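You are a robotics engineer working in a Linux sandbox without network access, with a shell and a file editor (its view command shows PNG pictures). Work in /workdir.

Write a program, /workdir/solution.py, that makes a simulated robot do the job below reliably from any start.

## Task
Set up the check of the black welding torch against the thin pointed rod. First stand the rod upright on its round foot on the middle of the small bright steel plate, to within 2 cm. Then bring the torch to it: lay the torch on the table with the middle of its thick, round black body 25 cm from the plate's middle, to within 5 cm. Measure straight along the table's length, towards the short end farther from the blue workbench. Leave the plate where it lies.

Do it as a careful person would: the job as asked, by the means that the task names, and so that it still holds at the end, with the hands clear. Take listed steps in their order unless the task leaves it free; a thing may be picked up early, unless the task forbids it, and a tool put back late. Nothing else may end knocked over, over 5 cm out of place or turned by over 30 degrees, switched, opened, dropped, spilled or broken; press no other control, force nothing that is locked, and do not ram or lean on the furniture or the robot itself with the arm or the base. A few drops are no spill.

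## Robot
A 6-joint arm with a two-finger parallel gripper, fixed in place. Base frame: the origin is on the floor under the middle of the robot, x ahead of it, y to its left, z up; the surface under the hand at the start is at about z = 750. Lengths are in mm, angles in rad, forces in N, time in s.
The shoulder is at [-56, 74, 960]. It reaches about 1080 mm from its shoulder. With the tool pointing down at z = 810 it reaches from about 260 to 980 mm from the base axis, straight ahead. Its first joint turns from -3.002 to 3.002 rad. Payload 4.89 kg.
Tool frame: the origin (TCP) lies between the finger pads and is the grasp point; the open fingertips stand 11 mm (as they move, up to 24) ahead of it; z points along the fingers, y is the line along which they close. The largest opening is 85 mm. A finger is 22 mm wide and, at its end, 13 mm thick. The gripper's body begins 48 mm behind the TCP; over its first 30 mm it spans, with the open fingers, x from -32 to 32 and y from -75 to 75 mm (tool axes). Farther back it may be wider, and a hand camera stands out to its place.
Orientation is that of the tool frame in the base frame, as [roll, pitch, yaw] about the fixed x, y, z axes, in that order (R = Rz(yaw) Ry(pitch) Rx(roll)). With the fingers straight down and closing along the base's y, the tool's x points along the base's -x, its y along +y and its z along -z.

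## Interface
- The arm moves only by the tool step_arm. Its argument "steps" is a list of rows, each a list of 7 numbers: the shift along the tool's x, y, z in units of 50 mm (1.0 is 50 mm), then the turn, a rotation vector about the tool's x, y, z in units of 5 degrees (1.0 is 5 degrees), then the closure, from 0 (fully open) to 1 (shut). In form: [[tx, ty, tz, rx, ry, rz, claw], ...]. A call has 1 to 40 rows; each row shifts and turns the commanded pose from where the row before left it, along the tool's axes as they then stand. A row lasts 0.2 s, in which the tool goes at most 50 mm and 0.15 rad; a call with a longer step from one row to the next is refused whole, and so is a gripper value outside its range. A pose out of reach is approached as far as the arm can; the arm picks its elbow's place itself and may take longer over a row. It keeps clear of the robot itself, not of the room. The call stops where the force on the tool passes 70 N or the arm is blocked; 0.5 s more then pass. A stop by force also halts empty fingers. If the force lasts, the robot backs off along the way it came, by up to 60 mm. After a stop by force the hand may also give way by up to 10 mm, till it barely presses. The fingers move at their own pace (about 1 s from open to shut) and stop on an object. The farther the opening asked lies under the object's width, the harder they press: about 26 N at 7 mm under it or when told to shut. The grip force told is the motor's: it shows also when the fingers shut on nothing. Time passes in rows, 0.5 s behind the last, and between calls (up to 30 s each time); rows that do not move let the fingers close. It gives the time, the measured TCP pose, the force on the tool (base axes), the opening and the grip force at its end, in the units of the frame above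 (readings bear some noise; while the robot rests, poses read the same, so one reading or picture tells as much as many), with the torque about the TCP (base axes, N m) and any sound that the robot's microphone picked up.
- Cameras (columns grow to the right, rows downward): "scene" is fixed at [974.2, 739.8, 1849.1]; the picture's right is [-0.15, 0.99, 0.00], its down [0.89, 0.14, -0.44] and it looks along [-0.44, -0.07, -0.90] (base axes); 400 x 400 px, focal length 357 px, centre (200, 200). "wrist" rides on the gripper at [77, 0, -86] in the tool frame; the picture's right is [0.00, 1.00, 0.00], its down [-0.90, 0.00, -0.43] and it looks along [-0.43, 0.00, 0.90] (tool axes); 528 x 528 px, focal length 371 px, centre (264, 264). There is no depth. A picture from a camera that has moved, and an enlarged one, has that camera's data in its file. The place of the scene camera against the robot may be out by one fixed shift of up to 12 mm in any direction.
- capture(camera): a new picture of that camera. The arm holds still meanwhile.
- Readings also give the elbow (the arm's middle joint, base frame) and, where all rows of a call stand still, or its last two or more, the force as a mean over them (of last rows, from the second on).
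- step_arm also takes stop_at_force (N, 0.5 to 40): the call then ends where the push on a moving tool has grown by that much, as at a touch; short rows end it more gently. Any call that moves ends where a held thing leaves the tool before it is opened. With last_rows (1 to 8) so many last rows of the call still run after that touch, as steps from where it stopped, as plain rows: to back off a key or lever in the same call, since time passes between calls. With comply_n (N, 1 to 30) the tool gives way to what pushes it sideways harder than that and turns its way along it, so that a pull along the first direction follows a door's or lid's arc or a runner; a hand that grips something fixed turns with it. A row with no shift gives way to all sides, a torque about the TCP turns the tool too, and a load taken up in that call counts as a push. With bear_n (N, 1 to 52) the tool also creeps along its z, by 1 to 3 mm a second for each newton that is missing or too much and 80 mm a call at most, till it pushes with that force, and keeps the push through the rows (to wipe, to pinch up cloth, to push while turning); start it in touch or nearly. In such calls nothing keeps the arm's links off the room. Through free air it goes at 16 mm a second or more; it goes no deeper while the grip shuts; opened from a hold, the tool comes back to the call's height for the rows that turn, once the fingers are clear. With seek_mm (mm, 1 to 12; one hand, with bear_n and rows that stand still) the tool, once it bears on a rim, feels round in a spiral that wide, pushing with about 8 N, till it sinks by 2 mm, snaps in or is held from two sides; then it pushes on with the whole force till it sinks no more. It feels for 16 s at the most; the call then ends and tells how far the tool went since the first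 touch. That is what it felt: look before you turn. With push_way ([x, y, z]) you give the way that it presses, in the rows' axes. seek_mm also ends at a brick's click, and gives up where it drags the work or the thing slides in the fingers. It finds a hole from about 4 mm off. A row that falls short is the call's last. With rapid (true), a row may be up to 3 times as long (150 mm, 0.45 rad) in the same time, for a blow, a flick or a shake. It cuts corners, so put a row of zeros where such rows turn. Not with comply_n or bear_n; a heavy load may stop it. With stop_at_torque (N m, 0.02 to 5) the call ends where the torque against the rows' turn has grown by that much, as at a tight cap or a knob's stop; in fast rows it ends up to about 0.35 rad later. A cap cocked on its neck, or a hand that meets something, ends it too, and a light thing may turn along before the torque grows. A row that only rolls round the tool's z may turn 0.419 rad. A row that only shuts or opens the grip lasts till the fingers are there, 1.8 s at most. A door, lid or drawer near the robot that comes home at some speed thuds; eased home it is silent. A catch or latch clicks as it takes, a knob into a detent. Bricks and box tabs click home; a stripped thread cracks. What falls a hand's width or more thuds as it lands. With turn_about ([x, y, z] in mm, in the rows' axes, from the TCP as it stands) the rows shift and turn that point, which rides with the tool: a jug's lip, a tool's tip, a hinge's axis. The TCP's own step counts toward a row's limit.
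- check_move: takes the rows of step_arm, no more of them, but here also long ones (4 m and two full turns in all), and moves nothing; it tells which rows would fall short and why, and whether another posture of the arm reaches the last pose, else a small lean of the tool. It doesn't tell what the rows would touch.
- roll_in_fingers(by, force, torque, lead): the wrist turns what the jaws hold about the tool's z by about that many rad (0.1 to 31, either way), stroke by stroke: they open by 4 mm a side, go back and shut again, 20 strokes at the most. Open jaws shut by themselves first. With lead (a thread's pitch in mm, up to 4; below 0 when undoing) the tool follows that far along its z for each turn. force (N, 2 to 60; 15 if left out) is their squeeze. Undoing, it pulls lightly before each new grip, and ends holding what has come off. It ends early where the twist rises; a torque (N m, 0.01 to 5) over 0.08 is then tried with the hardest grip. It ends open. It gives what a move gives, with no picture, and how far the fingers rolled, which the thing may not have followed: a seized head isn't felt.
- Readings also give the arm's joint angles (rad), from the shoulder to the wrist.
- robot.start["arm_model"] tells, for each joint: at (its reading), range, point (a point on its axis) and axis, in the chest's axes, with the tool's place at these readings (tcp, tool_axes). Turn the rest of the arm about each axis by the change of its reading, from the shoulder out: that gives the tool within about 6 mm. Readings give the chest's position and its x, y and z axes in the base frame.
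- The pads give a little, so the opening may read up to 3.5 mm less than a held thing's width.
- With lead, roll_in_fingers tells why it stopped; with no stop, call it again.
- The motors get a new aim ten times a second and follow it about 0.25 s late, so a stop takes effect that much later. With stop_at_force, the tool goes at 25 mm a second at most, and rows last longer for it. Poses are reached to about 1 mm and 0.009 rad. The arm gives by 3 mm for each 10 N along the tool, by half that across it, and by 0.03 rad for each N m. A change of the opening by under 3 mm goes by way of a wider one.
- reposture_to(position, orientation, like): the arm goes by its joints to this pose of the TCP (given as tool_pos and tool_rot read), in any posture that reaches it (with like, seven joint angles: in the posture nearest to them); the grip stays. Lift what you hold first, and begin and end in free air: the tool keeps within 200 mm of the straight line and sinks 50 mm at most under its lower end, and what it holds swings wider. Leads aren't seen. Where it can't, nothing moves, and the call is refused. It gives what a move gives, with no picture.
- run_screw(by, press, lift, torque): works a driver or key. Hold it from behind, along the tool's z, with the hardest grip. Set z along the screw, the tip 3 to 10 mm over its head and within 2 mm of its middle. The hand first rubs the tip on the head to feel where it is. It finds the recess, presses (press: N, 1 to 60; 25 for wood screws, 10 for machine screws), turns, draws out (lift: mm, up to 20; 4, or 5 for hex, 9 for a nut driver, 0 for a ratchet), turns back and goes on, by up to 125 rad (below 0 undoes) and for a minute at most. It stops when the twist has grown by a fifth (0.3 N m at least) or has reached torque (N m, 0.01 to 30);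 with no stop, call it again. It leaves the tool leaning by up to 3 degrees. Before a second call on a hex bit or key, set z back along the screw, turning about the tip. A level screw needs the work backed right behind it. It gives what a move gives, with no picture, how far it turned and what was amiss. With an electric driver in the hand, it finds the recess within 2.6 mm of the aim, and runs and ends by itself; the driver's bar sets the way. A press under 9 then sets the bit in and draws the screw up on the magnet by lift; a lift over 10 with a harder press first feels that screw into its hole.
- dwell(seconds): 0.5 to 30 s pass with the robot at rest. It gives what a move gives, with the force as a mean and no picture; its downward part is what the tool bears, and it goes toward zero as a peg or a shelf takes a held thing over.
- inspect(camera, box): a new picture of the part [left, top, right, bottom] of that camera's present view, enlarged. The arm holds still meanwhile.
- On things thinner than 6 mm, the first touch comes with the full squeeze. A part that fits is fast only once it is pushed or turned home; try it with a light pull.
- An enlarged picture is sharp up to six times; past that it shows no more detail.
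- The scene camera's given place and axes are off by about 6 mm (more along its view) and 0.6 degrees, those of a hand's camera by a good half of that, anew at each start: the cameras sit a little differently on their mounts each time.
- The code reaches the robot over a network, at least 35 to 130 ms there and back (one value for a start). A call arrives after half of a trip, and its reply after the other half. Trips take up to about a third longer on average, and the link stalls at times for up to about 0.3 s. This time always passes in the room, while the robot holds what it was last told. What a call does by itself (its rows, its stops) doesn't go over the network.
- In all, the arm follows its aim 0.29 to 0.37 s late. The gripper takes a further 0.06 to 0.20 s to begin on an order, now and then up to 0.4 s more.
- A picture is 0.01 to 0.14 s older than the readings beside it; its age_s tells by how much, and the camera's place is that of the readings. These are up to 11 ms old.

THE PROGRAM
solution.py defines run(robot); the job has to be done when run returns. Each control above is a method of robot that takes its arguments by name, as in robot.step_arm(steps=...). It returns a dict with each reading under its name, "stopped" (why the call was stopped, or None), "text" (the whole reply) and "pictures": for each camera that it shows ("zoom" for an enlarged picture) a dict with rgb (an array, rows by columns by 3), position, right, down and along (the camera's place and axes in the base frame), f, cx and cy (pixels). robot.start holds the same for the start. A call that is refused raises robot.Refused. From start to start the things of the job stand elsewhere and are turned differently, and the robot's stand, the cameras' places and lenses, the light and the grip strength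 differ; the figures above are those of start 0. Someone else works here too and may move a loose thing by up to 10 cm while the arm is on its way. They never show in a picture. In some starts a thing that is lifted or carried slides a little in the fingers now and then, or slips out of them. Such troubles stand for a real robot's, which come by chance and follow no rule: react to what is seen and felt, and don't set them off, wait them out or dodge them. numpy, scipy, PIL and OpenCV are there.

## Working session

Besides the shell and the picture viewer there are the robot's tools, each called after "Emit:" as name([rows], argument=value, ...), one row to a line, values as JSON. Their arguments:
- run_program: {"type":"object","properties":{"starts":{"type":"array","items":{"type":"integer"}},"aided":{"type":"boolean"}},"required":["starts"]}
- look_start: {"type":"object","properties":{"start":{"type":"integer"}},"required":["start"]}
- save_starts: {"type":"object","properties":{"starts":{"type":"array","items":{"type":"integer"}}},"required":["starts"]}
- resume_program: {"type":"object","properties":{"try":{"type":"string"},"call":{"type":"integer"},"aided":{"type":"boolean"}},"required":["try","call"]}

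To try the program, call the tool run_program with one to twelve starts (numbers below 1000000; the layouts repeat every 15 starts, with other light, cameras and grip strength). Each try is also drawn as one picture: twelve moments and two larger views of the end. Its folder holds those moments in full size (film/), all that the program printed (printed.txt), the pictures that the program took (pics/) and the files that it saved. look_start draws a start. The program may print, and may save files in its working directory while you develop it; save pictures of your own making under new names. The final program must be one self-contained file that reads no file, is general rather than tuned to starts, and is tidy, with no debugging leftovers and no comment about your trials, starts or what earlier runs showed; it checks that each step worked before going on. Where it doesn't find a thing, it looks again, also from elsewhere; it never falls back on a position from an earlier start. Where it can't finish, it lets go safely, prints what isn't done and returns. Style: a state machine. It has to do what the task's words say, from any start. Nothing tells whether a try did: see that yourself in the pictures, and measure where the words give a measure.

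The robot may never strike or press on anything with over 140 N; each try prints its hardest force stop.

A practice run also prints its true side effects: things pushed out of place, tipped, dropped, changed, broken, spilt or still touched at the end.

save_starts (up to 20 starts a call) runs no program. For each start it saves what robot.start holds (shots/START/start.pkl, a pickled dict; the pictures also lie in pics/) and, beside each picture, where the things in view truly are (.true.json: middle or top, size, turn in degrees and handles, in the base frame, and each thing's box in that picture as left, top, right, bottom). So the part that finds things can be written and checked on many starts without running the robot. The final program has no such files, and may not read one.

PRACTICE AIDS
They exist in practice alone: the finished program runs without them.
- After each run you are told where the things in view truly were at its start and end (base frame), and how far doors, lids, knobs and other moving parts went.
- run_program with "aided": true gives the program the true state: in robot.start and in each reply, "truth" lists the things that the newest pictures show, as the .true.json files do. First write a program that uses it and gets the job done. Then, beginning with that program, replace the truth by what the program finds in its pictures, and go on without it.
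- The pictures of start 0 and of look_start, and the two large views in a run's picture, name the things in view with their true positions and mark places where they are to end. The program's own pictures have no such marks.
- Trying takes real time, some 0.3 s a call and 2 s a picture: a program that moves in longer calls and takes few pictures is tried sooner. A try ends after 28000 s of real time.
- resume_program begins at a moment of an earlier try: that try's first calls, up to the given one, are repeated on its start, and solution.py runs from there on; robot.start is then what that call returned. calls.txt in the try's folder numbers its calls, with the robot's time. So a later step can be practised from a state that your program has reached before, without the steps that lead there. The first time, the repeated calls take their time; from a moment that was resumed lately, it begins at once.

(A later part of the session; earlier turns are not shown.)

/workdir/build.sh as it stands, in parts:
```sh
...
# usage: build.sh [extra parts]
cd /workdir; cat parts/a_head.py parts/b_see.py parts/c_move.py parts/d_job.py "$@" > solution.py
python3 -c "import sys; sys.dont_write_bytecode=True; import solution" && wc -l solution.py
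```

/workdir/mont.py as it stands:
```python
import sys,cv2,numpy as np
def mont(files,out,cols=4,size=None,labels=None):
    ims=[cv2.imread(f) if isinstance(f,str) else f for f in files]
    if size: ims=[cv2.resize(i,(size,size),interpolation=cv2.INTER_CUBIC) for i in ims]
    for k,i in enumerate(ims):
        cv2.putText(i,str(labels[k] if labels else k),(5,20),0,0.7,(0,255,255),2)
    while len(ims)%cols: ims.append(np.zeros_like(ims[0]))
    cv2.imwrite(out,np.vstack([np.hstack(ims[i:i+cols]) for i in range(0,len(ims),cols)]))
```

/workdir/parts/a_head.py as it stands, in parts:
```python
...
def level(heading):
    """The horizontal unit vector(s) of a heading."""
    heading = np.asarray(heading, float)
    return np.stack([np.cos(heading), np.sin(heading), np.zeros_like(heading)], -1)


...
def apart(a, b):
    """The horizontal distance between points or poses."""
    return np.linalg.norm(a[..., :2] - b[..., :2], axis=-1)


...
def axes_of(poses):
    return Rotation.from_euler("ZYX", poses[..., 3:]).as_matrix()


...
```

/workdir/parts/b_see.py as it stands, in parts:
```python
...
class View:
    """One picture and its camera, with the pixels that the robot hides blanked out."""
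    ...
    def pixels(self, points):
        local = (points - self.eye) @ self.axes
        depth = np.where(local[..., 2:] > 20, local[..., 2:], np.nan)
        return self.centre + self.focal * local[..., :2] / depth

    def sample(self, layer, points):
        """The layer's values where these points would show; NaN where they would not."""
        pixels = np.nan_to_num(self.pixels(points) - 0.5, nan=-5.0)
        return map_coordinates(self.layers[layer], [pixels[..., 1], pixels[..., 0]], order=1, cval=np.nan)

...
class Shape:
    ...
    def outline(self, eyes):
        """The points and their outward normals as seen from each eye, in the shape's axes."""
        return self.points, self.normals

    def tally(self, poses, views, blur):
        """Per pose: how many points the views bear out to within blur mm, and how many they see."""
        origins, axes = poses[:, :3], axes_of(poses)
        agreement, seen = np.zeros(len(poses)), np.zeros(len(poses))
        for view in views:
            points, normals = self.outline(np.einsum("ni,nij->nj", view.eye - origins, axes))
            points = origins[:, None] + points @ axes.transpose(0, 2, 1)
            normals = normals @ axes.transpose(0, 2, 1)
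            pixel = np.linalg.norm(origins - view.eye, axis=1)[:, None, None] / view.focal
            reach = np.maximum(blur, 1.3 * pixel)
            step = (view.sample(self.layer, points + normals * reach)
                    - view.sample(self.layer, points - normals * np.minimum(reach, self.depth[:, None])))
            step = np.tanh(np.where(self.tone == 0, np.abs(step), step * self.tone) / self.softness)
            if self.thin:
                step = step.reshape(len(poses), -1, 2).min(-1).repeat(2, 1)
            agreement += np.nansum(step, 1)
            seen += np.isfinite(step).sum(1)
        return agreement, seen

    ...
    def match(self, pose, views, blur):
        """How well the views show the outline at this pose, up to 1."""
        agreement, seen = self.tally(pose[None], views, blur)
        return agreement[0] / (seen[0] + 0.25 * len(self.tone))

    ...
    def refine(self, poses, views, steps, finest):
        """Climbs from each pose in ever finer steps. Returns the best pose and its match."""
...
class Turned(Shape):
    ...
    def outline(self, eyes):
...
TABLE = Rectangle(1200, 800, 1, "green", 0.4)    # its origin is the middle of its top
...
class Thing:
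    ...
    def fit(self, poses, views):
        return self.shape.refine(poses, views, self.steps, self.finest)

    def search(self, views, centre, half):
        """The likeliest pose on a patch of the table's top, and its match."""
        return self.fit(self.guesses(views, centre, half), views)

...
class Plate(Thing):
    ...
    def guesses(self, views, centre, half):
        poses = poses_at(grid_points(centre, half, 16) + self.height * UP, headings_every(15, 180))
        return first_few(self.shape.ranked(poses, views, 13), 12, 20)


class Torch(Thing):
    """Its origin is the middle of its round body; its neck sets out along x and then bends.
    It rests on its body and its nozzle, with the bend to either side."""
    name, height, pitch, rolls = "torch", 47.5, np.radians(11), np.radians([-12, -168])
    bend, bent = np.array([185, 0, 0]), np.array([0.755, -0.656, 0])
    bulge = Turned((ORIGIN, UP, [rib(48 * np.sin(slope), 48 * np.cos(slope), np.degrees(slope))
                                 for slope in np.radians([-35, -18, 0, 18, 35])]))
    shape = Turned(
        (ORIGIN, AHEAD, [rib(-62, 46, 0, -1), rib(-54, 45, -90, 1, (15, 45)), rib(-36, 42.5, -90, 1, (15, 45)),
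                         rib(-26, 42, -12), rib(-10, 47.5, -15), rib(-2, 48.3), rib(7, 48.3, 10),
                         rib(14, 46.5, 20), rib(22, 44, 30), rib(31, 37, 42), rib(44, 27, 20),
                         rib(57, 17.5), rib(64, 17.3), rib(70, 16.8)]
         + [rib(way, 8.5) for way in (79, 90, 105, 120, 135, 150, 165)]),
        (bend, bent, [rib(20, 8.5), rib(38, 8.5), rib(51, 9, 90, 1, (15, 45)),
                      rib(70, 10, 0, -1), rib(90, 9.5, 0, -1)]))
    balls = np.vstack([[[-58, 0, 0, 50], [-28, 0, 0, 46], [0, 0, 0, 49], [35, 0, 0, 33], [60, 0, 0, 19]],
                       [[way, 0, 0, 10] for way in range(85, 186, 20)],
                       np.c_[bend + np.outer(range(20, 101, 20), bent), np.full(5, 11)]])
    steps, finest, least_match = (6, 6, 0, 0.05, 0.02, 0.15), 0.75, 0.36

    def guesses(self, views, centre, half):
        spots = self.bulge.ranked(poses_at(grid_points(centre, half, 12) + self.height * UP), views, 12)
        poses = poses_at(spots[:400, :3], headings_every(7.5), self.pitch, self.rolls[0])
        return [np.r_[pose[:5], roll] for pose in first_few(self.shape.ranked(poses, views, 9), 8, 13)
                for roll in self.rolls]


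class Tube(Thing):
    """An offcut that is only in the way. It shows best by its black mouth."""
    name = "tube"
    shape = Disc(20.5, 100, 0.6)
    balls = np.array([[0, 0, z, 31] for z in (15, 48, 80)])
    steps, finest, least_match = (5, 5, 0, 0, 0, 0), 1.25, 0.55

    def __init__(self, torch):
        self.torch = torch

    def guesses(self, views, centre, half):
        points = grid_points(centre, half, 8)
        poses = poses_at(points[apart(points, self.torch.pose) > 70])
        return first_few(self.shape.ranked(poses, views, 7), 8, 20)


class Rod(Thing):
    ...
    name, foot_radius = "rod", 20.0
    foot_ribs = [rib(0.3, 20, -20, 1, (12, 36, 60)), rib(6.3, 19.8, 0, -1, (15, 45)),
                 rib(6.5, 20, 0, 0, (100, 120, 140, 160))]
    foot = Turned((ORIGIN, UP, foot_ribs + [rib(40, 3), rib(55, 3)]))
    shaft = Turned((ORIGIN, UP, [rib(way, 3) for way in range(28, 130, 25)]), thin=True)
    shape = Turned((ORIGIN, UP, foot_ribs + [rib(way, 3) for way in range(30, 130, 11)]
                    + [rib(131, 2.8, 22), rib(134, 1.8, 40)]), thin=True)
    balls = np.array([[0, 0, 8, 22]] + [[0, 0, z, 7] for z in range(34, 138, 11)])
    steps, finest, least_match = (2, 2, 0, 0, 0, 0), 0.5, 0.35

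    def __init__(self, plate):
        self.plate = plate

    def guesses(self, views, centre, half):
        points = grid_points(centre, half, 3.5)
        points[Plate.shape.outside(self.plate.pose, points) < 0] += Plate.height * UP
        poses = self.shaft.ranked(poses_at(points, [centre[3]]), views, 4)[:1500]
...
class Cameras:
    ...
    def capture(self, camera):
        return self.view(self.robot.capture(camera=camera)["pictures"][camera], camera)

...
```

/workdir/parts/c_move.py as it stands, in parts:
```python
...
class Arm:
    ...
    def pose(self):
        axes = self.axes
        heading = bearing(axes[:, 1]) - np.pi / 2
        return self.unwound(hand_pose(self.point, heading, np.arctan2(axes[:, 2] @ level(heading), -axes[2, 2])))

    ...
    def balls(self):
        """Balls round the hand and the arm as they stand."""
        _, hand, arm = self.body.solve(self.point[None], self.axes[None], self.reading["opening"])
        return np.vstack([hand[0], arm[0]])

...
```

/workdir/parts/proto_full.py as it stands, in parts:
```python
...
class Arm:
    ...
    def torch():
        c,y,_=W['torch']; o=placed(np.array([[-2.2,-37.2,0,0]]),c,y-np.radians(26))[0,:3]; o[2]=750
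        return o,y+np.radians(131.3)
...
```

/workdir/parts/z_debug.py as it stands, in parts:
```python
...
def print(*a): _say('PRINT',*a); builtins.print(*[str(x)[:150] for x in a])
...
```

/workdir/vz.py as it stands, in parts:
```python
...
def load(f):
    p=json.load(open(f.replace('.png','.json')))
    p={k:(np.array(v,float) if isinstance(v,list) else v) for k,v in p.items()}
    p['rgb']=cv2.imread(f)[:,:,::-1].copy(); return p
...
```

```bash
cd /workdir && cat > slides.py <<'EOF'
import pickle,glob,sys,numpy as np
from scipy.spatial.transform import Rotation as R
for d in sorted(glob.glob(sys.argv[1])):
    L=pickle.load(open(d+'/log.pkl','rb')); out=[]; last=None
    for l in L:
        for st,n in (('place_rod','rod'),('place_torch','torch')):
            if st in l[0]:
                for t in l[3]:
                    if t['name'].endswith(n):
                        A=R.from_euler('xyz',l[2]['tool_rot']).as_matrix()
                        s=f"{n[0]}{np.round(A.T@(np.array(t['centre'])-l[2]['tool_pos'])).astype(int)}z{t['centre'][2]-(819 if n=='rod' else 789):.0f}/{t['tilt']}"
                        if s!=last: out.append(s)
                        last=s
    print(d[5:].ljust(12),max(l[2]['finger_force'] for l in L),*out)
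EOF
python3 slides.py 'runs/016_*'; awk '/STATE place_torch/{p=1} /STATE check_torch/{if(p)exit} p' runs/016_start18/out.txt | cut -c1-160
```

```text
016_start18  30.8 r[19  0 16]z37/1 r[20  0 16]z36/1 r[19  0 16]z36/1 r[19  0 16]z30/0 t[  5 -34 -13]z37/88 t[  0 -35  -6]z27/92
016_start19  33.3 r[14  0 24]z35/2 r[14  0 24]z36/2 r[15  0 24]z28/1 t[  5 -35  -9]z36/88 t[  5 -35  -9]z34/88
016_start20  28.8 r[20  0 18]z35/2 r[20  0 18]z33/2 r[20  0 17]z29/0 t[  5 -34 -14]z35/91 t[  5 -35 -13]z38/91 t[  5 -34 -13]z38/91
016_start21  29.6 r[12  0 25]z34/2 r[12  0 25]z34/3 r[12  0 25]z30/0 t[  4 -34 -12]z37/87 t[  4 -34 -11]z34/87
016_start22  25.9 r[11  0 27]z35/3 r[11  0 28]z33/2 r[11  0 27]z34/2 r[11  0 27]z30/0 t[  6 -35 -11]z36/89 t[  3 -35  -8]z31/91
016_start23  44.4 r[16  0 23]z34/0 r[17  0 23]z33/0 r[16  0 24]z43/1 r[15  0 24]z34/0 r[16  0 25]z29/0 t[  4 -35 -11]z35/88 t[  4 -34 -11]z35/88 t[  9 -34  -9]z39/83
016_start24  27.2 r[21  0 23]z32/7 r[23  0 25]z28/6 r[25  0 27]z26/3 t[  3 -34 -11]z36/86 t[  5 -33  -8]z35/81
016_start25  33.1 r[13  0 25]z35/1 r[13  0 25]z36/1 r[13  0 25]z29/1 t[  4 -34 -11]z35/87 t[  5 -35 -10]z36/88
016_start26  20.2 r[12  0 24]z36/3 r[12  0 24]z34/3 r[12  0 24]z29/1 r[12  0 25]z28/1 t[  4 -34 -12]z34/87 t[  4 -34 -13]z33/87
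016_start27  40.0 r[14  0 25]z34/1 r[14  0 25]z33/1 r[13  0 25]z33/1 r[13  0 25]z29/1 t[  5 -34 -10]z36/87 t[  4 -34 -10]z36/88
016_start28  20.5 r[30  0 52]z0/0 r[14  0 24]z35/0 r[14  0 23]z33/0 r[14  0 23]z31/1 t[  3 -34 -14]z33/90 t[  1 -34 -13]z30/91
016_start29  25.3 r[17  0 26]z34/1 r[17  0 25]z34/1 r[17 -1 25]z34/1 r[18  0 26]z32/0 t[  5 -35  -5]z36/85 t[  5 -35  -5]z36/86 t[  5 -35  -6]z34/86 t[  5 -35  -4]z33/86
STATE place_torch
  track plate True m=[0.8 0.8] [ 160. 1050.  759.  133.    0.    0.] err [-0.  1. -1.] 0.1s
  track rod True m=[0.62 0.62] [ 158. 1051.  759.   85.    0.    0.] err [-1.  2. -1.] tilt 0/1 0.2s
  track tube True m=[0.68 0.68] [134. 405. 749.   0.   0.   0.] err [ 1.  1. -1.] 0.0s
    #62 t=137.5 rows 31 -> [263.7, 865.8, 812.7] open 35.8 F [0.5, -0.8, -12.8] 
  track plate True m=[0.8 0.8] [ 159. 1051.  759.  134.    0.    0.] err [-1.  2. -1.] 0.1s
  track rod True m=[0.73 0.73] [ 159. 1051.  759.   85.    0.    0.] err [ 0.  2. -1.] tilt 0/1 0.2s
  track tube False m=[0.  0.4] [134. 405. 749.   0.   0.   0.] err [ 1.  1. -1.] 0.0s
    #65 t=143.2 rows 33 -> [264.1, 863.7, 789.1] open 35.8 F [-0.4, -0.1, -7.9] stopped in row 21: the force on the tool changed by as much as was asked; the co
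    #66 weigh 7.0 z 789.7 open 35.8
    #67 t=145.8 rows 2 -> [263.8, 864.1, 789.0] open 35.8 F [-2.7, -0.6, -3.5] 
    #68 weigh 2.6 z 788.9 open 35.8
    #69 t=148.4 rows 2 -> [263.5, 863.5, 787.7] open 35.8 F [-2.6, 0.4, 1.3] 
    #70 weigh -0.5 z 787.7 open 35.8
    #71 t=152.3 rows 1 -> [263.0, 863.0, 787.6] open 62.3 F [0.9, -1.4, 0.8] 
      truth: torch [250. 883. 794.]->[251. 892. 789.] yaw 56.0 tilt 92
    #72 t=155.4 rows 7 -> [248.4, 860.9, 873.3] open 62.1 F [0.1, 0.0, -1.4] 
    #73 t=157.5 rows 7 -> [194.9, 854.4, 952.9] open 62.1 F [0.1, 0.0, 0.3] 
STATE check_rod
    #74 t=163.5 rows 25 -> [142.5, 882.6, 1017.4] open 85.4 F [-0.2, 1.0, -0.2] 
  track plate True m=[0.85 0.85] [ 159. 1051.  759.  135.    0.    0.] err [-1.  2. -1.] 0.2s
  track rod True m=[0.64 0.64] [ 159. 1051.  759.   85.    0.    0.] err [-0.  2. -1.] tilt 0/1 0.3s
```

```bash
cd /workdir && cat > stats.py <<'EOF'
import glob,re,sys,collections,numpy as np
D=collections.defaultdict(list)
for f in sorted(sum((glob.glob(a+'/out.txt') for a in sys.argv[1:]),[])):
    st=None;k=collections.Counter()
    for l in open(f):
        if l.startswith('STATE'): st=l.split()[1];k.clear()
        m=re.match(r'\s+(find|track|track_in_hand) (\w+) (True|False) m=\[([^\]]*)\].*?(?:err \[([^\]]*)\]|$)',l)
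        if m:
            k[m[2]]+=1
            e=np.linalg.norm([float(x) for x in m[5].split()]) if m[5] else np.nan
            D[(st,m[1],m[2],k[m[2]])].append((max(float(x) for x in m[4].split()),m[3]=='True',e,f.split('/')[1]))
        m=re.match(r'\s+table .*\] ([\d.]+) ',l)
        if m: D[(st,'table','',0)].append((float(m[1]),True,0,f.split('/')[1]))
        m=re.match(r'\s+bench ([\d.]+)',l)
        if m: k['b']+=1; D[(st,'bench','',k['b'])].append((float(m[1]),True,0,f.split('/')[1]))
for key,v in D.items():
    ms=np.array([x[0] for x in v]); ok=np.array([x[1] for x in v]); e=np.array([x[2] for x in v])
    w=v[int(np.nanargmax(np.where(ok,e,-1)))] if ok.any() and np.isfinite(e[ok]).any() else None
    print(*key,f'n={len(v)} seen={ok.sum()} match min {ms.min():.3f} ({v[ms.argmin()][3]}) med {np.median(ms):.2f} max {ms.max():.3f}',f'err med {np.nanmedian(e[ok]):.0f} max {w[2]:.0f} ({w[3]})' if w else '')
EOF
python3 stats.py 'runs/016_*'
```

```text
Traceback (most recent call last):
  File "/workdir/stats.py", line 11, in <module>
    D[(st,m[1],m[2],k[m[2]])].append((max(float(x) for x in m[4].split()),m[3]=='True',e,f.split('/')[1]))
                                      ~~~^^^^^^^^^^^^^^^^^^^^^^^^^^^^^^^^
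ValueError: max() iterable argument is empty
```

```bash
cd /workdir && grep -H "m=\[\]" runs/016_*/out.txt | head; grep -H "find tube" runs/016_*/out.txt; sed -i 's/for x in m\[4\].split()),/for x in m[4].split() or ["0"]),/' stats.py; python3 stats.py 'runs/016_*'
```

```text
runs/016_start25/out.txt:  track tube False m=[] None  0.0s
runs/016_start25/out.txt:  track tube False m=[] None  0.0s
runs/016_start25/out.txt:  track tube False m=[] None  0.0s
runs/016_start25/out.txt:  track tube False m=[] None  0.0s
runs/016_start18/out.txt:  find tube True m=[0.85] [134. 405. 749.   0.   0.   0.] err [ 1.  1. -1.] 0.9s
runs/016_start19/out.txt:  find tube True m=[0.85] [331.  11. 750.   0.   0.   0.] err [ 1. -0. -0.] 0.7s
runs/016_start20/out.txt:  find tube True m=[0.77] [161. 450. 750.   0.   0.   0.] err [ 2.  1. -0.] 0.9s
runs/016_start21/out.txt:  find tube True m=[0.8] [121. 413. 749.   0.   0.   0.] err [-1. -3. -1.] 0.8s
runs/016_start22/out.txt:  find tube True m=[0.87] [327. 398. 750.   0.   0.   0.] err [-1. -1.  0.] 0.9s
runs/016_start23/out.txt:  find tube True m=[0.69] [266. 103. 749.   0.   0.   0.] err [ 1.  3. -1.] 0.9s
runs/016_start23/out.txt:  find tube True m=[0.67] [265. 102. 749.   0.   0.   0.] err [-0.  2. -1.] 1.0s
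runs/016_start24/out.txt:  find tube True m=[0.75] [141. 350. 750.   0.   0.   0.] err [ 1. -2. -0.] 0.8s
runs/016_start25/out.txt:  find tube False m=[0.46] None  0.7s
runs/016_start26/out.txt:  find tube True m=[0.62] [258. 326. 750.   0.   0.   0.] err [ 2. -1. -0.] 0.7s
runs/016_start27/out.txt:  find tube True m=[0.71] [239. 151. 750.   0.   0.   0.]  1.0s
runs/016_start28/out.txt:  find tube True m=[0.86] [126. 412. 750.   0.   0.   0.] err [ 1.  0. -0.] 1.0s
runs/016_start28/out.txt:  find tube True m=[0.86] [126. 412. 749.   0.   0.   0.] err [ 1. -0. -1.] 0.7s
runs/016_start29/out.txt:  find tube True m=[0.74] [244. 386. 752.   0.   0.   0.] err [-1. -0.  2.] 0.7s
find_table table  0 n=12 seen=12 match min 0.530 (016_start20) med 0.62 max 0.710 err med 0 max 0 (016_start18)
survey table  0 n=14 seen=14 match min 0.640 (016_start25) med 0.74 max 0.830 err med 0 max 0 (016_start18)
survey bench  1 n=12 seen=12 match min 0.000 (016_start18) med 0.00 max 0.000 err med 0 max 0 (016_start18)
survey bench  2 n=12 seen=12 match min 0.021 (016_start18) med 0.03 max 0.029 err med 0 max 0 (016_start18)
survey find plate 1 n=14 seen=14 match min 0.940 (016_start19) med 0.95 max 0.970 err med 2 max 4 (016_start21)
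survey find torch 1 n=14 seen=14 match min 0.640 (016_start26) med 0.68 max 0.750 err med 3 max 6 (016_start29)
survey find rod 1 n=14 seen=14 match min 0.450 (016_start28) med 0.72 max 0.810 err med 2 max 3 (016_start22)
survey find tube 1 n=14 seen=13 match min 0.460 (016_start25) med 0.76 max 0.870 err med 2 max 3 (016_start21)
check_rod track plate 1 n=38 seen=33 match min 0.250 (016_start23) med 0.89 max 0.890 err med 2 max 5 (016_start29)
check_rod track rod 1 n=38 seen=38 match min 0.460 (016_start28) med 0.75 max 0.790 err med 2 max 3 (016_start21)
pick_rod track rod 1 n=14 seen=14 match min 0.440 (016_start28) med 0.72 max 0.780 err med 2 max 2 (016_start18)
pick_rod track rod 2 n=14 seen=14 match min 0.350 (016_start28) med 0.71 max 0.760 err med 2 max 2 (016_start21)
place_rod track plate 1 n=14 seen=14 match min 0.770 (016_start18) med 0.80 max 0.880 err med 2 max 6 (016_start29)
place_rod track torch 1 n=14 seen=10 match min 0.000 (016_start23) med 0.46 max 0.660 err med 7 max 13 (016_start29)
place_rod track tube 1 n=14 seen=4 match min 0.000 (016_start20) med 0.26 max 0.660 err med 2 max 3 (016_start27)
place_rod track plate 2 n=13 seen=13 match min 0.760 (016_start23) med 0.82 max 0.860 err med 2 max 3 (016_start23)
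place_rod track_in_hand rod 1 n=13 seen=13 match min 0.670 (016_start23) med 0.77 max 0.840 err med 2 max 4 (016_start24)
place_rod track plate 3 n=12 seen=12 match min 0.700 (016_start29) med 0.83 max 0.880 err med 2 max 3 (016_start29)
place_rod track_in_hand rod 2 n=12 seen=12 match min 0.740 (016_start28) med 0.78 max 0.850 err med 2 max 4 (016_start24)
check_torch track torch 1 n=24 seen=24 match min 0.370 (016_start24) med 0.57 max 0.680 err med 3 max 5 (016_start23)
pick_torch track torch 1 n=12 seen=12 match min 0.540 (016_start29) med 0.60 max 0.660 err med 3 max 5 (016_start29)
pick_torch track torch 2 n=12 seen=12 match min 0.470 (016_start19) med 0.59 max 0.620 err med 3 max 5 (016_start23)
place_torch track plate 1 n=12 seen=12 match min 0.780 (016_start25) med 0.80 max 0.800 err med 2 max 5 (016_start29)
place_torch track rod 1 n=12 seen=12 match min 0.560 (016_start28) med 0.62 max 0.720 err med 2 max 3 (016_start29)
place_torch track tube 1 n=12 seen=6 match min 0.000 (016_start25) med 0.54 max 0.750 err med 2 max 4 (016_start21)
place_torch track plate 2 n=12 seen=12 match min 0.760 (016_start20) med 0.80 max 0.800 err med 2 max 4 (016_start29)
place_torch track rod 2 n=12 seen=12 match min 0.610 (016_start28) med 0.73 max 0.760 err med 2 max 4 (016_start29)
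place_torch track tube 2 n=12 seen=1 match min 0.000 (016_start19) med 0.09 max 0.590 err med 4 max 4 (016_start21)
check_torch track plate 1 n=12 seen=12 match min 0.860 (016_start24) med 0.89 max 0.890 err med 2 max 4 (016_start29)
check_torch track torch 2 n=12 seen=12 match min 0.380 (016_start24) med 0.52 max 0.590 err med 3 max 5 (016_start29)
check_torch track rod 1 n=12 seen=12 match min 0.650 (016_start21) med 0.72 max 0.790 err med 2 max 3 (016_start29)
check_torch track tube 1 n=12 seen=6 match min 0.000 (016_start19) med 0.55 max 0.760 err med 2 max 4 (016_start21)
```

```bash
cd /workdir && cat > off2.py <<'EOF'
"""offline harness for the assembled program"""
import pickle,glob,time,sys,os,types,numpy as np,cv2
from mont import mont
np.set_printoptions(suppress=True,linewidth=200,precision=2)
src=''.join(open(f'parts/{p}.py').read() for p in ('a_head','b_see','c_move','d_job'))
S=types.ModuleType('S'); sys.modules['S']=S; exec(compile(src,'S','exec'),S.__dict__)
globals().update({k:v for k,v in S.__dict__.items() if not k.startswith('__')})
class Fake:
    Refused=KeyError
    def __init__(s,start): s.start=start
def truth_of(tr): return {t['name'].split()[-1]:(np.array(t.get('centre',t.get('top')),float),np.radians(t['yaw']),t.get('tilt',0)) for t in tr}
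def true_pose(W,name):
    c,y,_=W[{'tube':'offcut','table':'top'}.get(name,name)]
    if name=='torch':
        a=y-np.radians(26); R=np.array([[np.cos(a),-np.sin(a)],[np.sin(a),np.cos(a)]])
        o=c[:2]+R@[-2.2,-37.2]; h=y+np.radians(131.3)
        return np.r_[o-72*np.cos(np.radians(11))*level(h)[:2],c[2]+8.5,h,np.radians(11),np.radians(-12)]
    return np.r_[c+{'rod':[0,0,-69],'plate':[0,0,5],'tube':[0,0,-50],'table':[0,0,0]}[name],y,0,0]
class Run:
    def __init__(s,d):
        s.d=d; s.start=pickle.load(open(d+'/start.pkl','rb')); s.log=pickle.load(open(d+'/log.pkl','rb'))
        s.job=Job(Fake(s.start)); s.arm=s.job.arm; s.err,s.z=pickle.load(open(d+'/cal.pkl','rb'))
        s.Ws=[]; W=truth_of(s.start.get('truth') or [])
        for l in s.log: W.update(truth_of(l[3])); s.Ws.append(dict(W))
        for w in s.Ws:
            for k,v in W.items(): w.setdefault(k,v)
        s.tags=[l[0] for l in s.log]
        if 'top' in W: s.table=s.arm.table=true_pose(W,'table')
    def idx(s,word): return [i for i,t in enumerate(s.tags) if word in t]
    def view(s,i):
        l=s.log[i]; cam='scene' if l[0].endswith('zoom') else 'wrist'; s.arm.reading=l[2]
        v=View(l[1],cam,s.arm.balls(),s.err[cam]); v.rgb=l[1]['rgb']; v.tag=l[0]; return v
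    def survey(s): return [s.view(i) for i in s.idx('survey')[:10]]
    def at(s,i):
        for t in s.job.things:
            try: t.pose=true_pose(s.Ws[i],t.name)
            except KeyError: t.pose=None
        return s.job
def crop(view,shape,pose,half=70,size=330,mid=(0,0,0),dots=True):
    A=axes_of(pose); c=pose[:3]+A@np.array(mid,float); u=view.pixels(c)
    if not np.isfinite(u).all(): return np.zeros((size,size,3),np.uint8)
    k=size/(2*half*view.focal/np.linalg.norm(c-view.eye))
    im=np.ascontiguousarray(view.rgb[:,:,::-1]).copy(); im[~view.open]=im[~view.open]//2+np.array([0,0,60],np.uint8)
    im=cv2.warpAffine(im,np.array([[k,0,size/2-k*(u[0]-.5)],[0,k,size/2-k*(u[1]-.5)]]),(size,size),flags=cv2.INTER_CUBIC)
    p,n=shape.outline(((view.eye-pose[:3])@A)[None]); p=pose[:3]+np.reshape(p,(-1,3))@A.T
    for (x,y),t in zip((view.pixels(p)-u)*k+size/2,shape.tone):
        if dots and np.isfinite(x) and abs(x)<1e4 and abs(y)<1e4: cv2.circle(im,(int(x*16),int(y*16)),22,{1:(0,255,0),-1:(0,0,255),0:(0,255,255)}[int(t)],-1,cv2.LINE_AA,4)
    return im
EOF
cat > t1.py <<'EOF'
from off2 import *
ims=[];lab=[]
r=Run('runs/016_start25'); j=r.at(5)
for v in r.survey():
    a,n=Tube.shape.tally(j.tube.pose[None],[v],3.75)
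    if n[0]>0 or v.tag[:2] in ('10',): ims.append(crop(v,Tube.shape,j.tube.pose,80,mid=(0,0,70))); lab.append(f'{v.tag[:9]} {a[0]:.1f}/{n[0]:.0f}')
print(j.tube.search(r.survey(),r.table,TABLE.half-20),j.tube.pose)
r=Run('runs/016_start24')
for i in r.idx('check_torch')[2:]:
    j=r.at(i); v=r.view(i); p,m=j.torch.fit(j.torch.pose,[v]); ims.append(crop(v,Torch.shape,p,190,mid=(90,0,0))); lab.append(f'{v.tag[:9]} {m:.2f}')
r=Run('runs/016_start28')
for i in r.idx('pick_rod')[:4]:
    j=r.at(i); v=r.view(i); p,m=j.rod.fit(j.rod.pose,[v]); ims.append(crop(v,Rod.shape,p,80,mid=(0,0,50))); lab.append(f'{v.tag[:9]} {m:.2f}')
mont(ims,'v/a.png',cols=5,labels=lab)
EOF
python3 t1.py
```

```text
(array([225.18, 355.66, 750.  ,   0.  ,   0.  ,   0.  ]), np.float64(0.30456511227982286)) [250.   287.   750.    -0.79   0.     0.  ]
```

View /workdir/v/a.png

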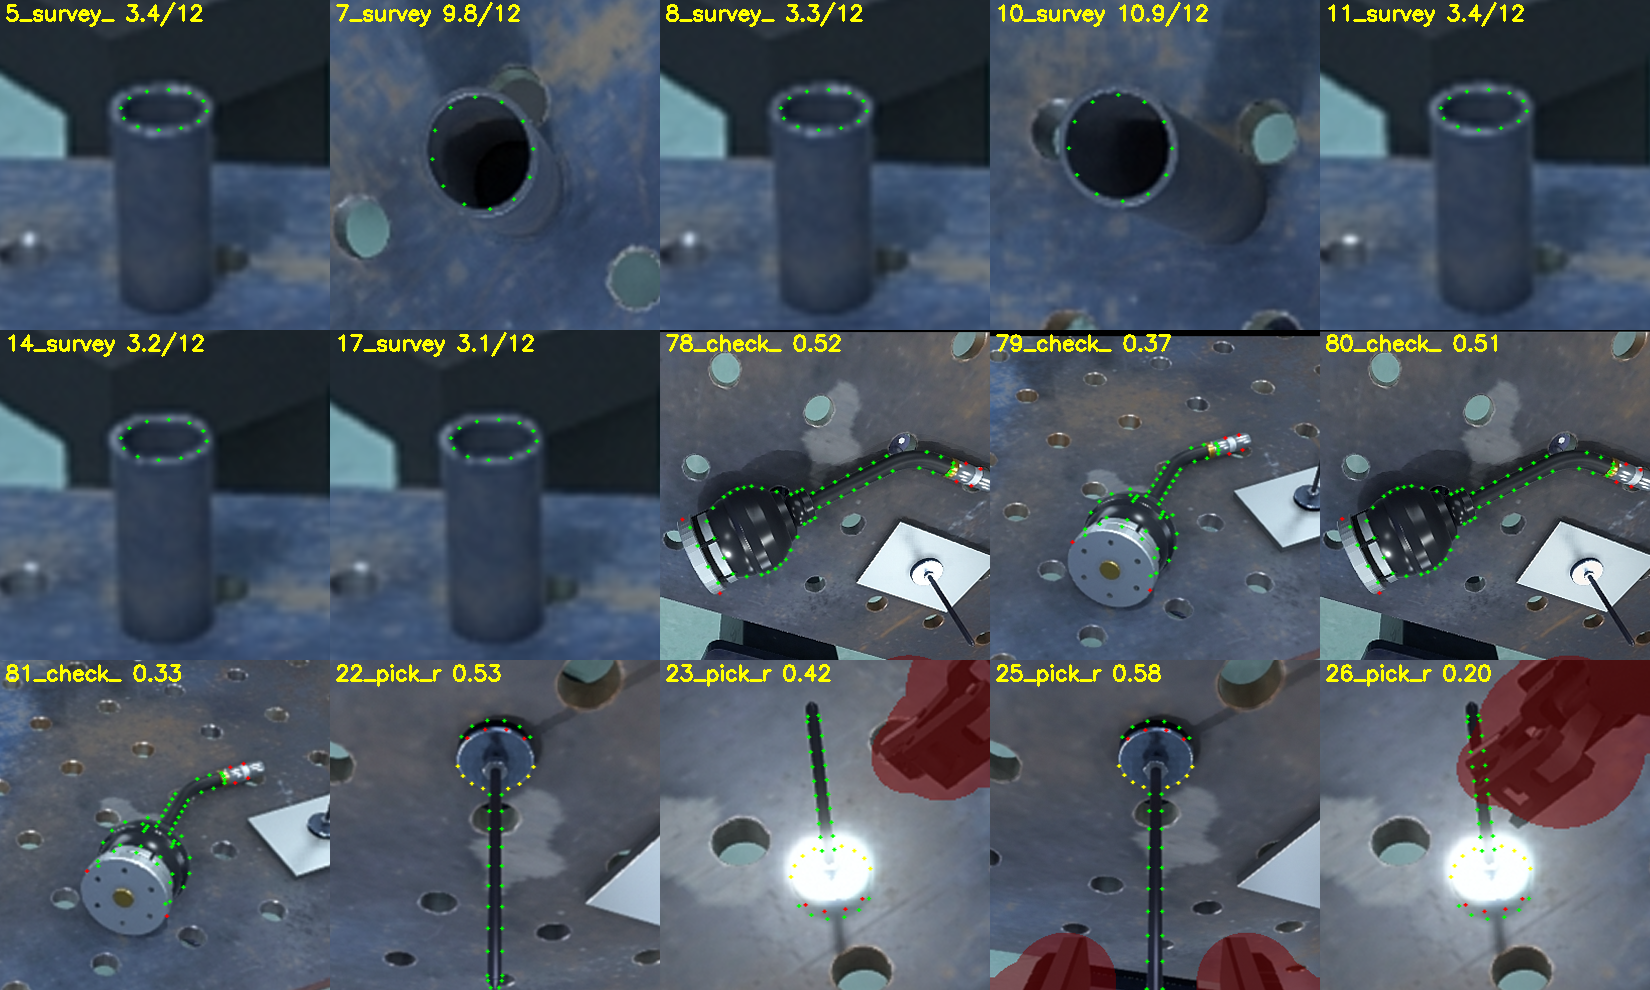

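```bash
cd /workdir && python3 - <<'EOF'
s=open('parts/b_see.py').read()
s=s.replace('''        """Per pose: how many points the views bear out to within blur mm, and how many they see."""
''','''        """Per pose: how many points the views bear out to within blur mm, and how many they see.
        The fixed camera's views are coarser and much alike, so they count for less."""
''').replace('''        for view in views:
            points, normals = self.outline(''','''        fixed_views = sum(view.camera == "scene" for view in views)
        for view in views:
            weight = SCENE_W(fixed_views) if view.camera == "scene" else 1.0
            points, normals = self.outline(''').replace('''            agreement += np.nansum(step, 1)
            seen += np.isfinite(step).sum(1)
''','''            agreement += weight * np.nansum(step, 1)
            seen += weight * np.isfinite(step).sum(1)
''')
open('parts/b_see.py','w').write(s)
EOF
cat > t2.py <<'EOF'
from off2 import *
import collections
runs=sorted(glob.glob('runs/01[56]_*'))[int(sys.argv[1])::2]
R=collections.defaultdict(list)
def false_best(t,V,centre,half,true,far):
    G=np.array(t.guesses(V,centre,half)); out=0
    G=G[apart(G,true)>far]
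    if len(G):
        p,m=t.fit(G,V)
        if apart(p,true)>far: out=m
    return out
for d in runs:
    r=Run(d); V=r.survey(); pairs={}
    for name,word,k in (('rod','check_rod',0),('rod','pick_rod',0),('rod','pick_rod',2),('torch','check_torch',2),('torch','pick_torch',2)):
        i=r.idx(word)[k]; pairs[(name,word,k)]=(i,[r.view(i),r.view(i+1)])
    for wn,w in (('1',lambda n:1.0),('.5/sqrt',lambda n:.5/n**.5),('.5/n',lambda n:.5/n)):
        S.SCENE_W=w; j=r.at(5)
        for soft in (0.6,0.4):
            Tube.shape.softness=soft; t=j.tube
            if t.pose is None: continue
            p,m=t.search(V,r.table,TABLE.half-20); R[wn,'tube',soft].append((m if apart(p,t.pose)<10 else -1,false_best(t,V,r.table,TABLE.half-20,t.pose,40),apart(p,t.pose)))
        t=j.rod; p,m=t.search(V,r.table,TABLE.half-20); R[wn,'rod','survey'].append((m,false_best(t,V,r.table,TABLE.half-20,t.pose,30),apart(p,t.pose)))
        for (name,word,k),(i,VV) in pairs.items():
            j=r.at(i); t=getattr(j,name); c=np.r_[t.pose[:2],750,0,0,0]
            p,m=t.fit(t.pose,VV); R[wn,name,word+str(k)].append((m,false_best(t,VV,c,(125,125),t.pose,30) if name=='rod' else 0,apart(p,t.pose)))
pickle.dump(R,open(f'v/t2_{sys.argv[1]}.pkl','wb'))
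EOF
cat > t2s.py <<'EOF'
import pickle,numpy as np
A=pickle.load(open('v/t2_0.pkl','rb'));B=pickle.load(open('v/t2_1.pkl','rb'))
for k in sorted(A,key=lambda k:str(k[1:])):
    v=np.array(A[k]+B[k]); print(k,'true',np.sort(v[:,0])[:3].round(2),'false',np.sort(v[:,1])[-2:].round(2),'err',np.sort(v[:,2])[-3:].round(1))
EOF
export OMP_NUM_THREADS=1; (python3 t2.py 0 & python3 t2.py 1; wait); python3 t2s.py
```

```text
('1', 'rod', 'check_rod0') true [0.51 0.66 0.68] false [0.23 0.25] err [2.1 2.5 2.5]
('.5/sqrt', 'rod', 'check_rod0') true [0.53 0.6  0.63] false [0.23 0.23] err [2.5 2.5 2.5]
('.5/n', 'rod', 'check_rod0') true [0.53 0.6  0.63] false [0.23 0.23] err [2.5 2.5 2.5]
('1', 'rod', 'pick_rod0') true [0.5  0.66 0.7 ] false [0.25 0.4 ] err [2.1 2.1 2.7]
('.5/sqrt', 'rod', 'pick_rod0') true [0.51 0.62 0.62] false [0.33 0.35] err [1.8 1.8 2.7]
('.5/n', 'rod', 'pick_rod0') true [0.51 0.62 0.62] false [0.33 0.35] err [1.8 1.8 2.7]
('1', 'rod', 'pick_rod2') true [0.43 0.63 0.67] false [0.26 0.35] err [1.8 2.1 2.2]
('.5/sqrt', 'rod', 'pick_rod2') true [0.49 0.56 0.62] false [0.29 0.33] err [1.8 2.1 2.1]
('.5/n', 'rod', 'pick_rod2') true [0.49 0.56 0.62] false [0.29 0.33] err [1.8 2.1 2.1]
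('1', 'rod', 'survey') true [0.53 0.67 0.68] false [0.38 0.47] err [2.6 2.6 3. ]
('.5/sqrt', 'rod', 'survey') true [0.52 0.58 0.58] false [0.24 0.35] err [2.5 2.7 2.9]
('.5/n', 'rod', 'survey') true [0.46 0.52 0.57] false [0.24 0.26] err [2.4 2.7 3.5]
('1', 'torch', 'check_torch2') true [0.36 0.4  0.41] false [0. 0.] err [4.7 5.  5. ]
('.5/sqrt', 'torch', 'check_torch2') true [0.39 0.42 0.43] false [0. 0.] err [4.2 4.4 4.5]
('.5/n', 'torch', 'check_torch2') true [0.39 0.42 0.43] false [0. 0.] err [4.2 4.4 4.5]
('1', 'torch', 'pick_torch2') true [0.51 0.51 0.53] false [0. 0.] err [4.5 4.8 4.8]
('.5/sqrt', 'torch', 'pick_torch2') true [0.49 0.49 0.5 ] false [0. 0.] err [4.6 4.8 5.3]
('.5/n', 'torch', 'pick_torch2') true [0.49 0.49 0.5 ] false [0. 0.] err [4.6 4.8 5.3]
('1', 'tube', 0.4) true [-1.    0.74  0.76] false [0.44 0.49] err [ 2.9  3.  73. ]
('.5/sqrt', 'tube', 0.4) true [0.55 0.69 0.79] false [0.38 0.47] err [2.6 2.9 3. ]
('.5/n', 'tube', 0.4) true [0.67 0.75 0.76] false [0.4  0.45] err [2.6 3.  3.5]
('1', 'tube', 0.6) true [-1.    0.61  0.68] false [0.34 0.41] err [ 2.9  3.  73. ]
('.5/sqrt', 'tube', 0.6) true [0.51 0.63 0.69] false [0.32 0.37] err [2.5 2.9 3. ]
('.5/n', 'tube', 0.6) true [0.58 0.7  0.7 ] false [0.33 0.37] err [2.5 2.9 3. ]
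```

```bash
cd /workdir && sed -i 's/weight = SCENE_W(fixed_views) if/weight = 0.5 \/ fixed_views if/; s/shape = Disc(20.5, 100, 0.6)/shape = Disc(20.5, 100, 0.4)/; s/(2, 2, 0, 0, 0, 0), 0.5, 0.35/(2, 2, 0, 0, 0, 0), 0.5, 0.38/' parts/b_see.py && cat > t3.py <<'EOF'
from off2 import *
sh=Torch.shape; acc={'wrist':[],'scene':[]}; false=[]; poses=[]
def steps(view,pose,blur):
    A=axes_of(pose); p,n=sh.outline(((view.eye-pose[:3])@A)[None]); p=pose[:3]+p[0]@A.T; n=n[0]@A.T
    reach=max(blur,1.3*np.linalg.norm(pose[:3]-view.eye)/view.focal)
    s=view.sample('shade',p+n*reach)-view.sample('shade',p-n*np.minimum(reach,sh.depth[:,None]))
    return np.tanh(s*sh.tone/sh.softness)
for d in sorted(glob.glob('runs/01[56]_*')):
    r=Run(d)
    for i in r.idx('check_torch')[0:3:2]+r.idx('pick_torch')[:1]:
        V=[r.view(i),r.view(i+1)]; j=r.at(i); p,m=j.torch.fit(j.torch.pose,V); poses.append(np.r_[p[:3]-j.torch.pose[:3],np.degrees(p[3:]-j.torch.pose[3:]),m])
        for v in V: acc[v.camera].append(steps(v,p,2.25))
    i=r.idx('check_rod')[2]; V=[r.view(i),r.view(i+1)]; j=r.at(i)
    if apart(j.plate.pose,j.torch.pose)>400: false.append(j.torch.search(V,np.r_[j.plate.pose[:2],750,0,0,0],(125,125))[1])
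print('false',np.sort(false)); print(np.mean(poses,0),np.std(poses,0))
for k in range(0,len(sh.tone),2):
    print(np.round(sh.centres[k]),sh.depth[k],sh.tone[k],*[f'{c} {np.nanmean(np.array(a)[:,k:k+2],0)}' for c,a in acc.items()])
EOF
python3 t3.py 2>&1 | grep -v Warn
```

```text
false [0.13 0.15 0.16 0.16 0.17 0.17 0.18 0.18 0.19 0.2  0.21 0.25 0.25]
[-0.94  1.37  0.   -0.48  1.15 -1.02  0.57] [1.22 1.48 0.   0.58 1.18 8.04 0.07]
[-62.   0.   0.] 46.0 -1.0 wrist [-0.3   0.16] scene [0.39 0.25]
[-54.   0.   0.] 45.0 1.0 wrist [0.98 0.98] scene [0.79 0.86]
[-54.   0.   0.] 45.0 1.0 wrist [0.83 0.93] scene [0.71 0.75]
[-36.   0.   0.] 42.5 1.0 wrist [0.86 0.89] scene [0.9  0.93]
[-36.   0.   0.] 42.5 1.0 wrist [0.94 0.9 ] scene [0.88 0.78]
[-26.   0.   0.] 42.0 1.0 wrist [0.82 0.88] scene [0.18 0.24]
[-10.   0.   0.] 47.5 1.0 wrist [0.59 0.76] scene [0.55 0.3 ]
[-2.  0.  0.] 48.3 1.0 wrist [0.86 0.89] scene [0.56 0.83]
[7. 0. 0.] 48.3 1.0 wrist [0.74 0.87] scene [0.56 0.69]
[14.  0.  0.] 46.5 1.0 wrist [0.73 0.9 ] scene [0.53 0.61]
[22.  0.  0.] 44.0 1.0 wrist [0.49 0.86] scene [0.71 0.5 ]
[31.  0.  0.] 37.0 1.0 wrist [0.46 0.83] scene [0.66 0.32]
[44.  0.  0.] 27.0 1.0 wrist [0.61 0.87] scene [0.52 0.53]
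[57.  0.  0.] 17.5 1.0 wrist [0.94 0.88] scene [0.3  0.34]
[64.  0.  0.] 17.3 1.0 wrist [0.9  0.91] scene [0.68 0.46]
[70.  0.  0.] 16.8 1.0 wrist [0.73 0.71] scene [0.59 0.46]
[79.  0.  0.] 8.5 1.0 wrist [0.84 0.75] scene [0.23 0.4 ]
[90.  0.  0.] 8.5 1.0 wrist [0.74 0.8 ] scene [0.56 0.59]
[105.   0.   0.] 8.5 1.0 wrist [0.74 0.81] scene [0.64 0.7 ]
[120.   0.   0.] 8.5 1.0 wrist [0.78 0.81] scene [0.62 0.71]
[135.   0.   0.] 8.5 1.0 wrist [0.7  0.87] scene [0.67 0.67]
[150.   0.   0.] 8.5 1.0 wrist [0.6  0.78] scene [0.61 0.66]
[165.   0.   0.] 8.5 1.0 wrist [0.27 0.59] scene [0.56 0.6 ]
[200. -13.   0.] 8.5 1.0 wrist [0.3  0.64] scene [0.39 0.66]
[214. -25.   0.] 8.5 1.0 wrist [-0.01  0.56] scene [0.24 0.55]
[224. -33.   0.] 9.0 1.0 wrist [0.31 0.27] scene [0.15 0.35]
[224. -33.   0.] 9.0 1.0 wrist [0.5  0.41] scene [0.24 0.39]
[238. -46.   0.] 10.0 -1.0 wrist [0.98 0.83] scene [0.78 0.53]
[253. -59.   0.] 9.5 -1.0 wrist [0.96 0.9 ] scene [0.73 0.59]
```

```bash
cd /workdir && sed -i 's/\[rib(-62, 46, 0, -1), rib(-54, 45/[rib(-54, 45/' parts/b_see.py && cat > t4.py <<'EOF'
from off2 import *
data=[]
for d in sorted(glob.glob('runs/01[56]_*')):
    r=Run(d)
    for i in r.idx('check_torch')[0:3:2]+r.idx('pick_torch')[0:3:2]:
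        V=[r.view(i),r.view(i+1)]
        for v in V: del v.rays,v.log_rgb,v.rgb; v.layers={'shade':v.layers['shade']}
        data.append((V,r.at(i).torch.pose))
for steps,pitch,roll in (((6,6,0,.05,.02,.15),11,-12),((6,6,0,.05,0,0),11,-12),((6,6,0,.05,0,0),12,-12),((6,6,0,.05,0,0),12,-15),((6,6,0,.05,0,0),12,-18),((6,6,0,.05,0,0),12.5,-15)):
    E=[]
    for V,T in data:
        p,m=Torch.shape.refine(np.r_[T[:4],np.radians([pitch,roll])],V,steps,.75)
        E.append([(p-T)[:3]@level(T[3]),(p-T)[:3]@level(T[3]+np.pi/2),np.degrees(p[3]-T[3]),m])
    E=np.array(E); print(steps,pitch,roll,'mean',E.mean(0),'sd',E.std(0),'min',E.min(0),'max',E.max(0))
EOF
python3 t4.py
```

```text
(6, 6, 0, 0.05, 0.02, 0.15) 11 -12 mean [ 1.72 -0.84 -0.25  0.59] sd [1.36 1.36 0.56 0.07] min [-0.52 -3.81 -1.43  0.41] max [4.78 2.09 0.72 0.68]
(6, 6, 0, 0.05, 0, 0) 11 -12 mean [ 2.11 -0.46 -0.23  0.57] sd [1.51 1.14 0.43 0.08] min [-3.17 -3.06 -1.07  0.37] max [5.4  1.96 0.72 0.68]
(6, 6, 0, 0.05, 0, 0) 12 -12 mean [ 1.61 -0.77 -0.19  0.56] sd [1.19 1.05 0.43 0.07] min [-1.67 -3.06 -1.07  0.39] max [3.93 1.27 0.72 0.68]
(6, 6, 0, 0.05, 0, 0) 12 -15 mean [ 1.62 -0.79 -0.18  0.56] sd [1.22 1.13 0.45 0.07] min [-1.67 -3.81 -1.07  0.38] max [3.93 1.01 0.36 0.68]
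(6, 6, 0, 0.05, 0, 0) 12 -18 mean [ 1.7  -0.74 -0.23  0.57] sd [1.24 1.11 0.51 0.08] min [-1.38 -3.15 -1.43  0.39] max [4.35 1.27 0.36 0.68]
(6, 6, 0, 0.05, 0, 0) 12.5 -15 mean [ 1.45 -0.91 -0.23  0.55] sd [1.2  1.27 0.5  0.07] min [-1.67 -4.57 -1.07  0.39] max [3.93 1.54 1.43 0.68]
```

```bash
cd /workdir && cat > solution.py <<'EOF'
import numpy as np
from scipy.spatial.transform import Rotation as R
def run(robot):
    def show(tag):
        r=robot.dwell(seconds=0.5); c=robot.capture(camera='wrist'); robot.inspect(camera='scene',box=[150,50,400,300])
        print(tag,r['clock'],r['tool_pos'],r['mean force'],r['opening'],r['finger_force'],[(t['centre'],t['tilt'],t['foot_top_z']) for t in c['truth'] if 'rod' in t['name']])
        return r
    r=robot.step_arm(steps=[[0,-0.5,0,0,0,0,1]]*12)
    print(r['stopped'],r['tool_pos'],r['text'][-200:])
    show(0); show(1)
EOF
```

```text
(no output)
```

Emit:
resume_program(try="016_start23", call=35, aided=true)

```text
start 23: the program ran to its end; ended at 85 s after 7 calls; force stops 1, the hardest at 70 N; side effects: rod is still touched; picture: runs/018_start23/film.png
truly, at the start (base frame, mm): thin pointed rod middle [398.0, 85.0, 819.0], turned -137.0 degrees; bright test plate middle [415.0, 578.0, 755.0], turned -90.0 degrees; welding torch middle [819.0, -114.0, 789.0], turned -19.0 degrees; welding table top top [600.0, 250.0, 750.0], turned -90.0 degrees; tube offcut middle [265.0, 100.0, 800.0], turned -90.0 degrees; gas nozzle middle [774.0, 41.0, 761.0], turned -19.0 degrees
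truly, at the end (base frame, mm): thin pointed rod middle [602.0, 332.0, 819.0], turned -179.0 degrees; bright test plate middle [415.0, 578.0, 755.0], turned -90.0 degrees; welding torch middle [819.0, -114.0, 789.0], turned -19.0 degrees; welding table top top [600.0, 250.0, 750.0], turned -90.0 degrees; gas nozzle middle [774.0, 41.0, 761.0], turned -19.0 degrees; tube offcut middle [265.0, 100.0, 800.0], turned -90.0 degrees
stopped in row 12: the force on the tool passed its limit at 70 N (the readings are from after the stop); the commanded pose is now the measured one [603.3, 332.6, 880.6]  0.0001, 1.0]]
stops so far: 1, the hardest at 70 N
stopped in row 12: the force on the tool passed its limit at 70 N (the readings are from after the stop); the commanded pose is now the measured one
0 83.2 [603.6, 332.4, 880.5] [-0.05, 0.13, -1.26] 5.7 41.9 [([602.0, 332.0, 819.0], 1, [750.0, 888.0])]
1 84.5 [603.6, 332.4, 880.5] [0.09, -0.21, -0.76] 5.7 41.6 [([602.0, 332.0, 819.0], 1, [750.0, 888.0])]
```

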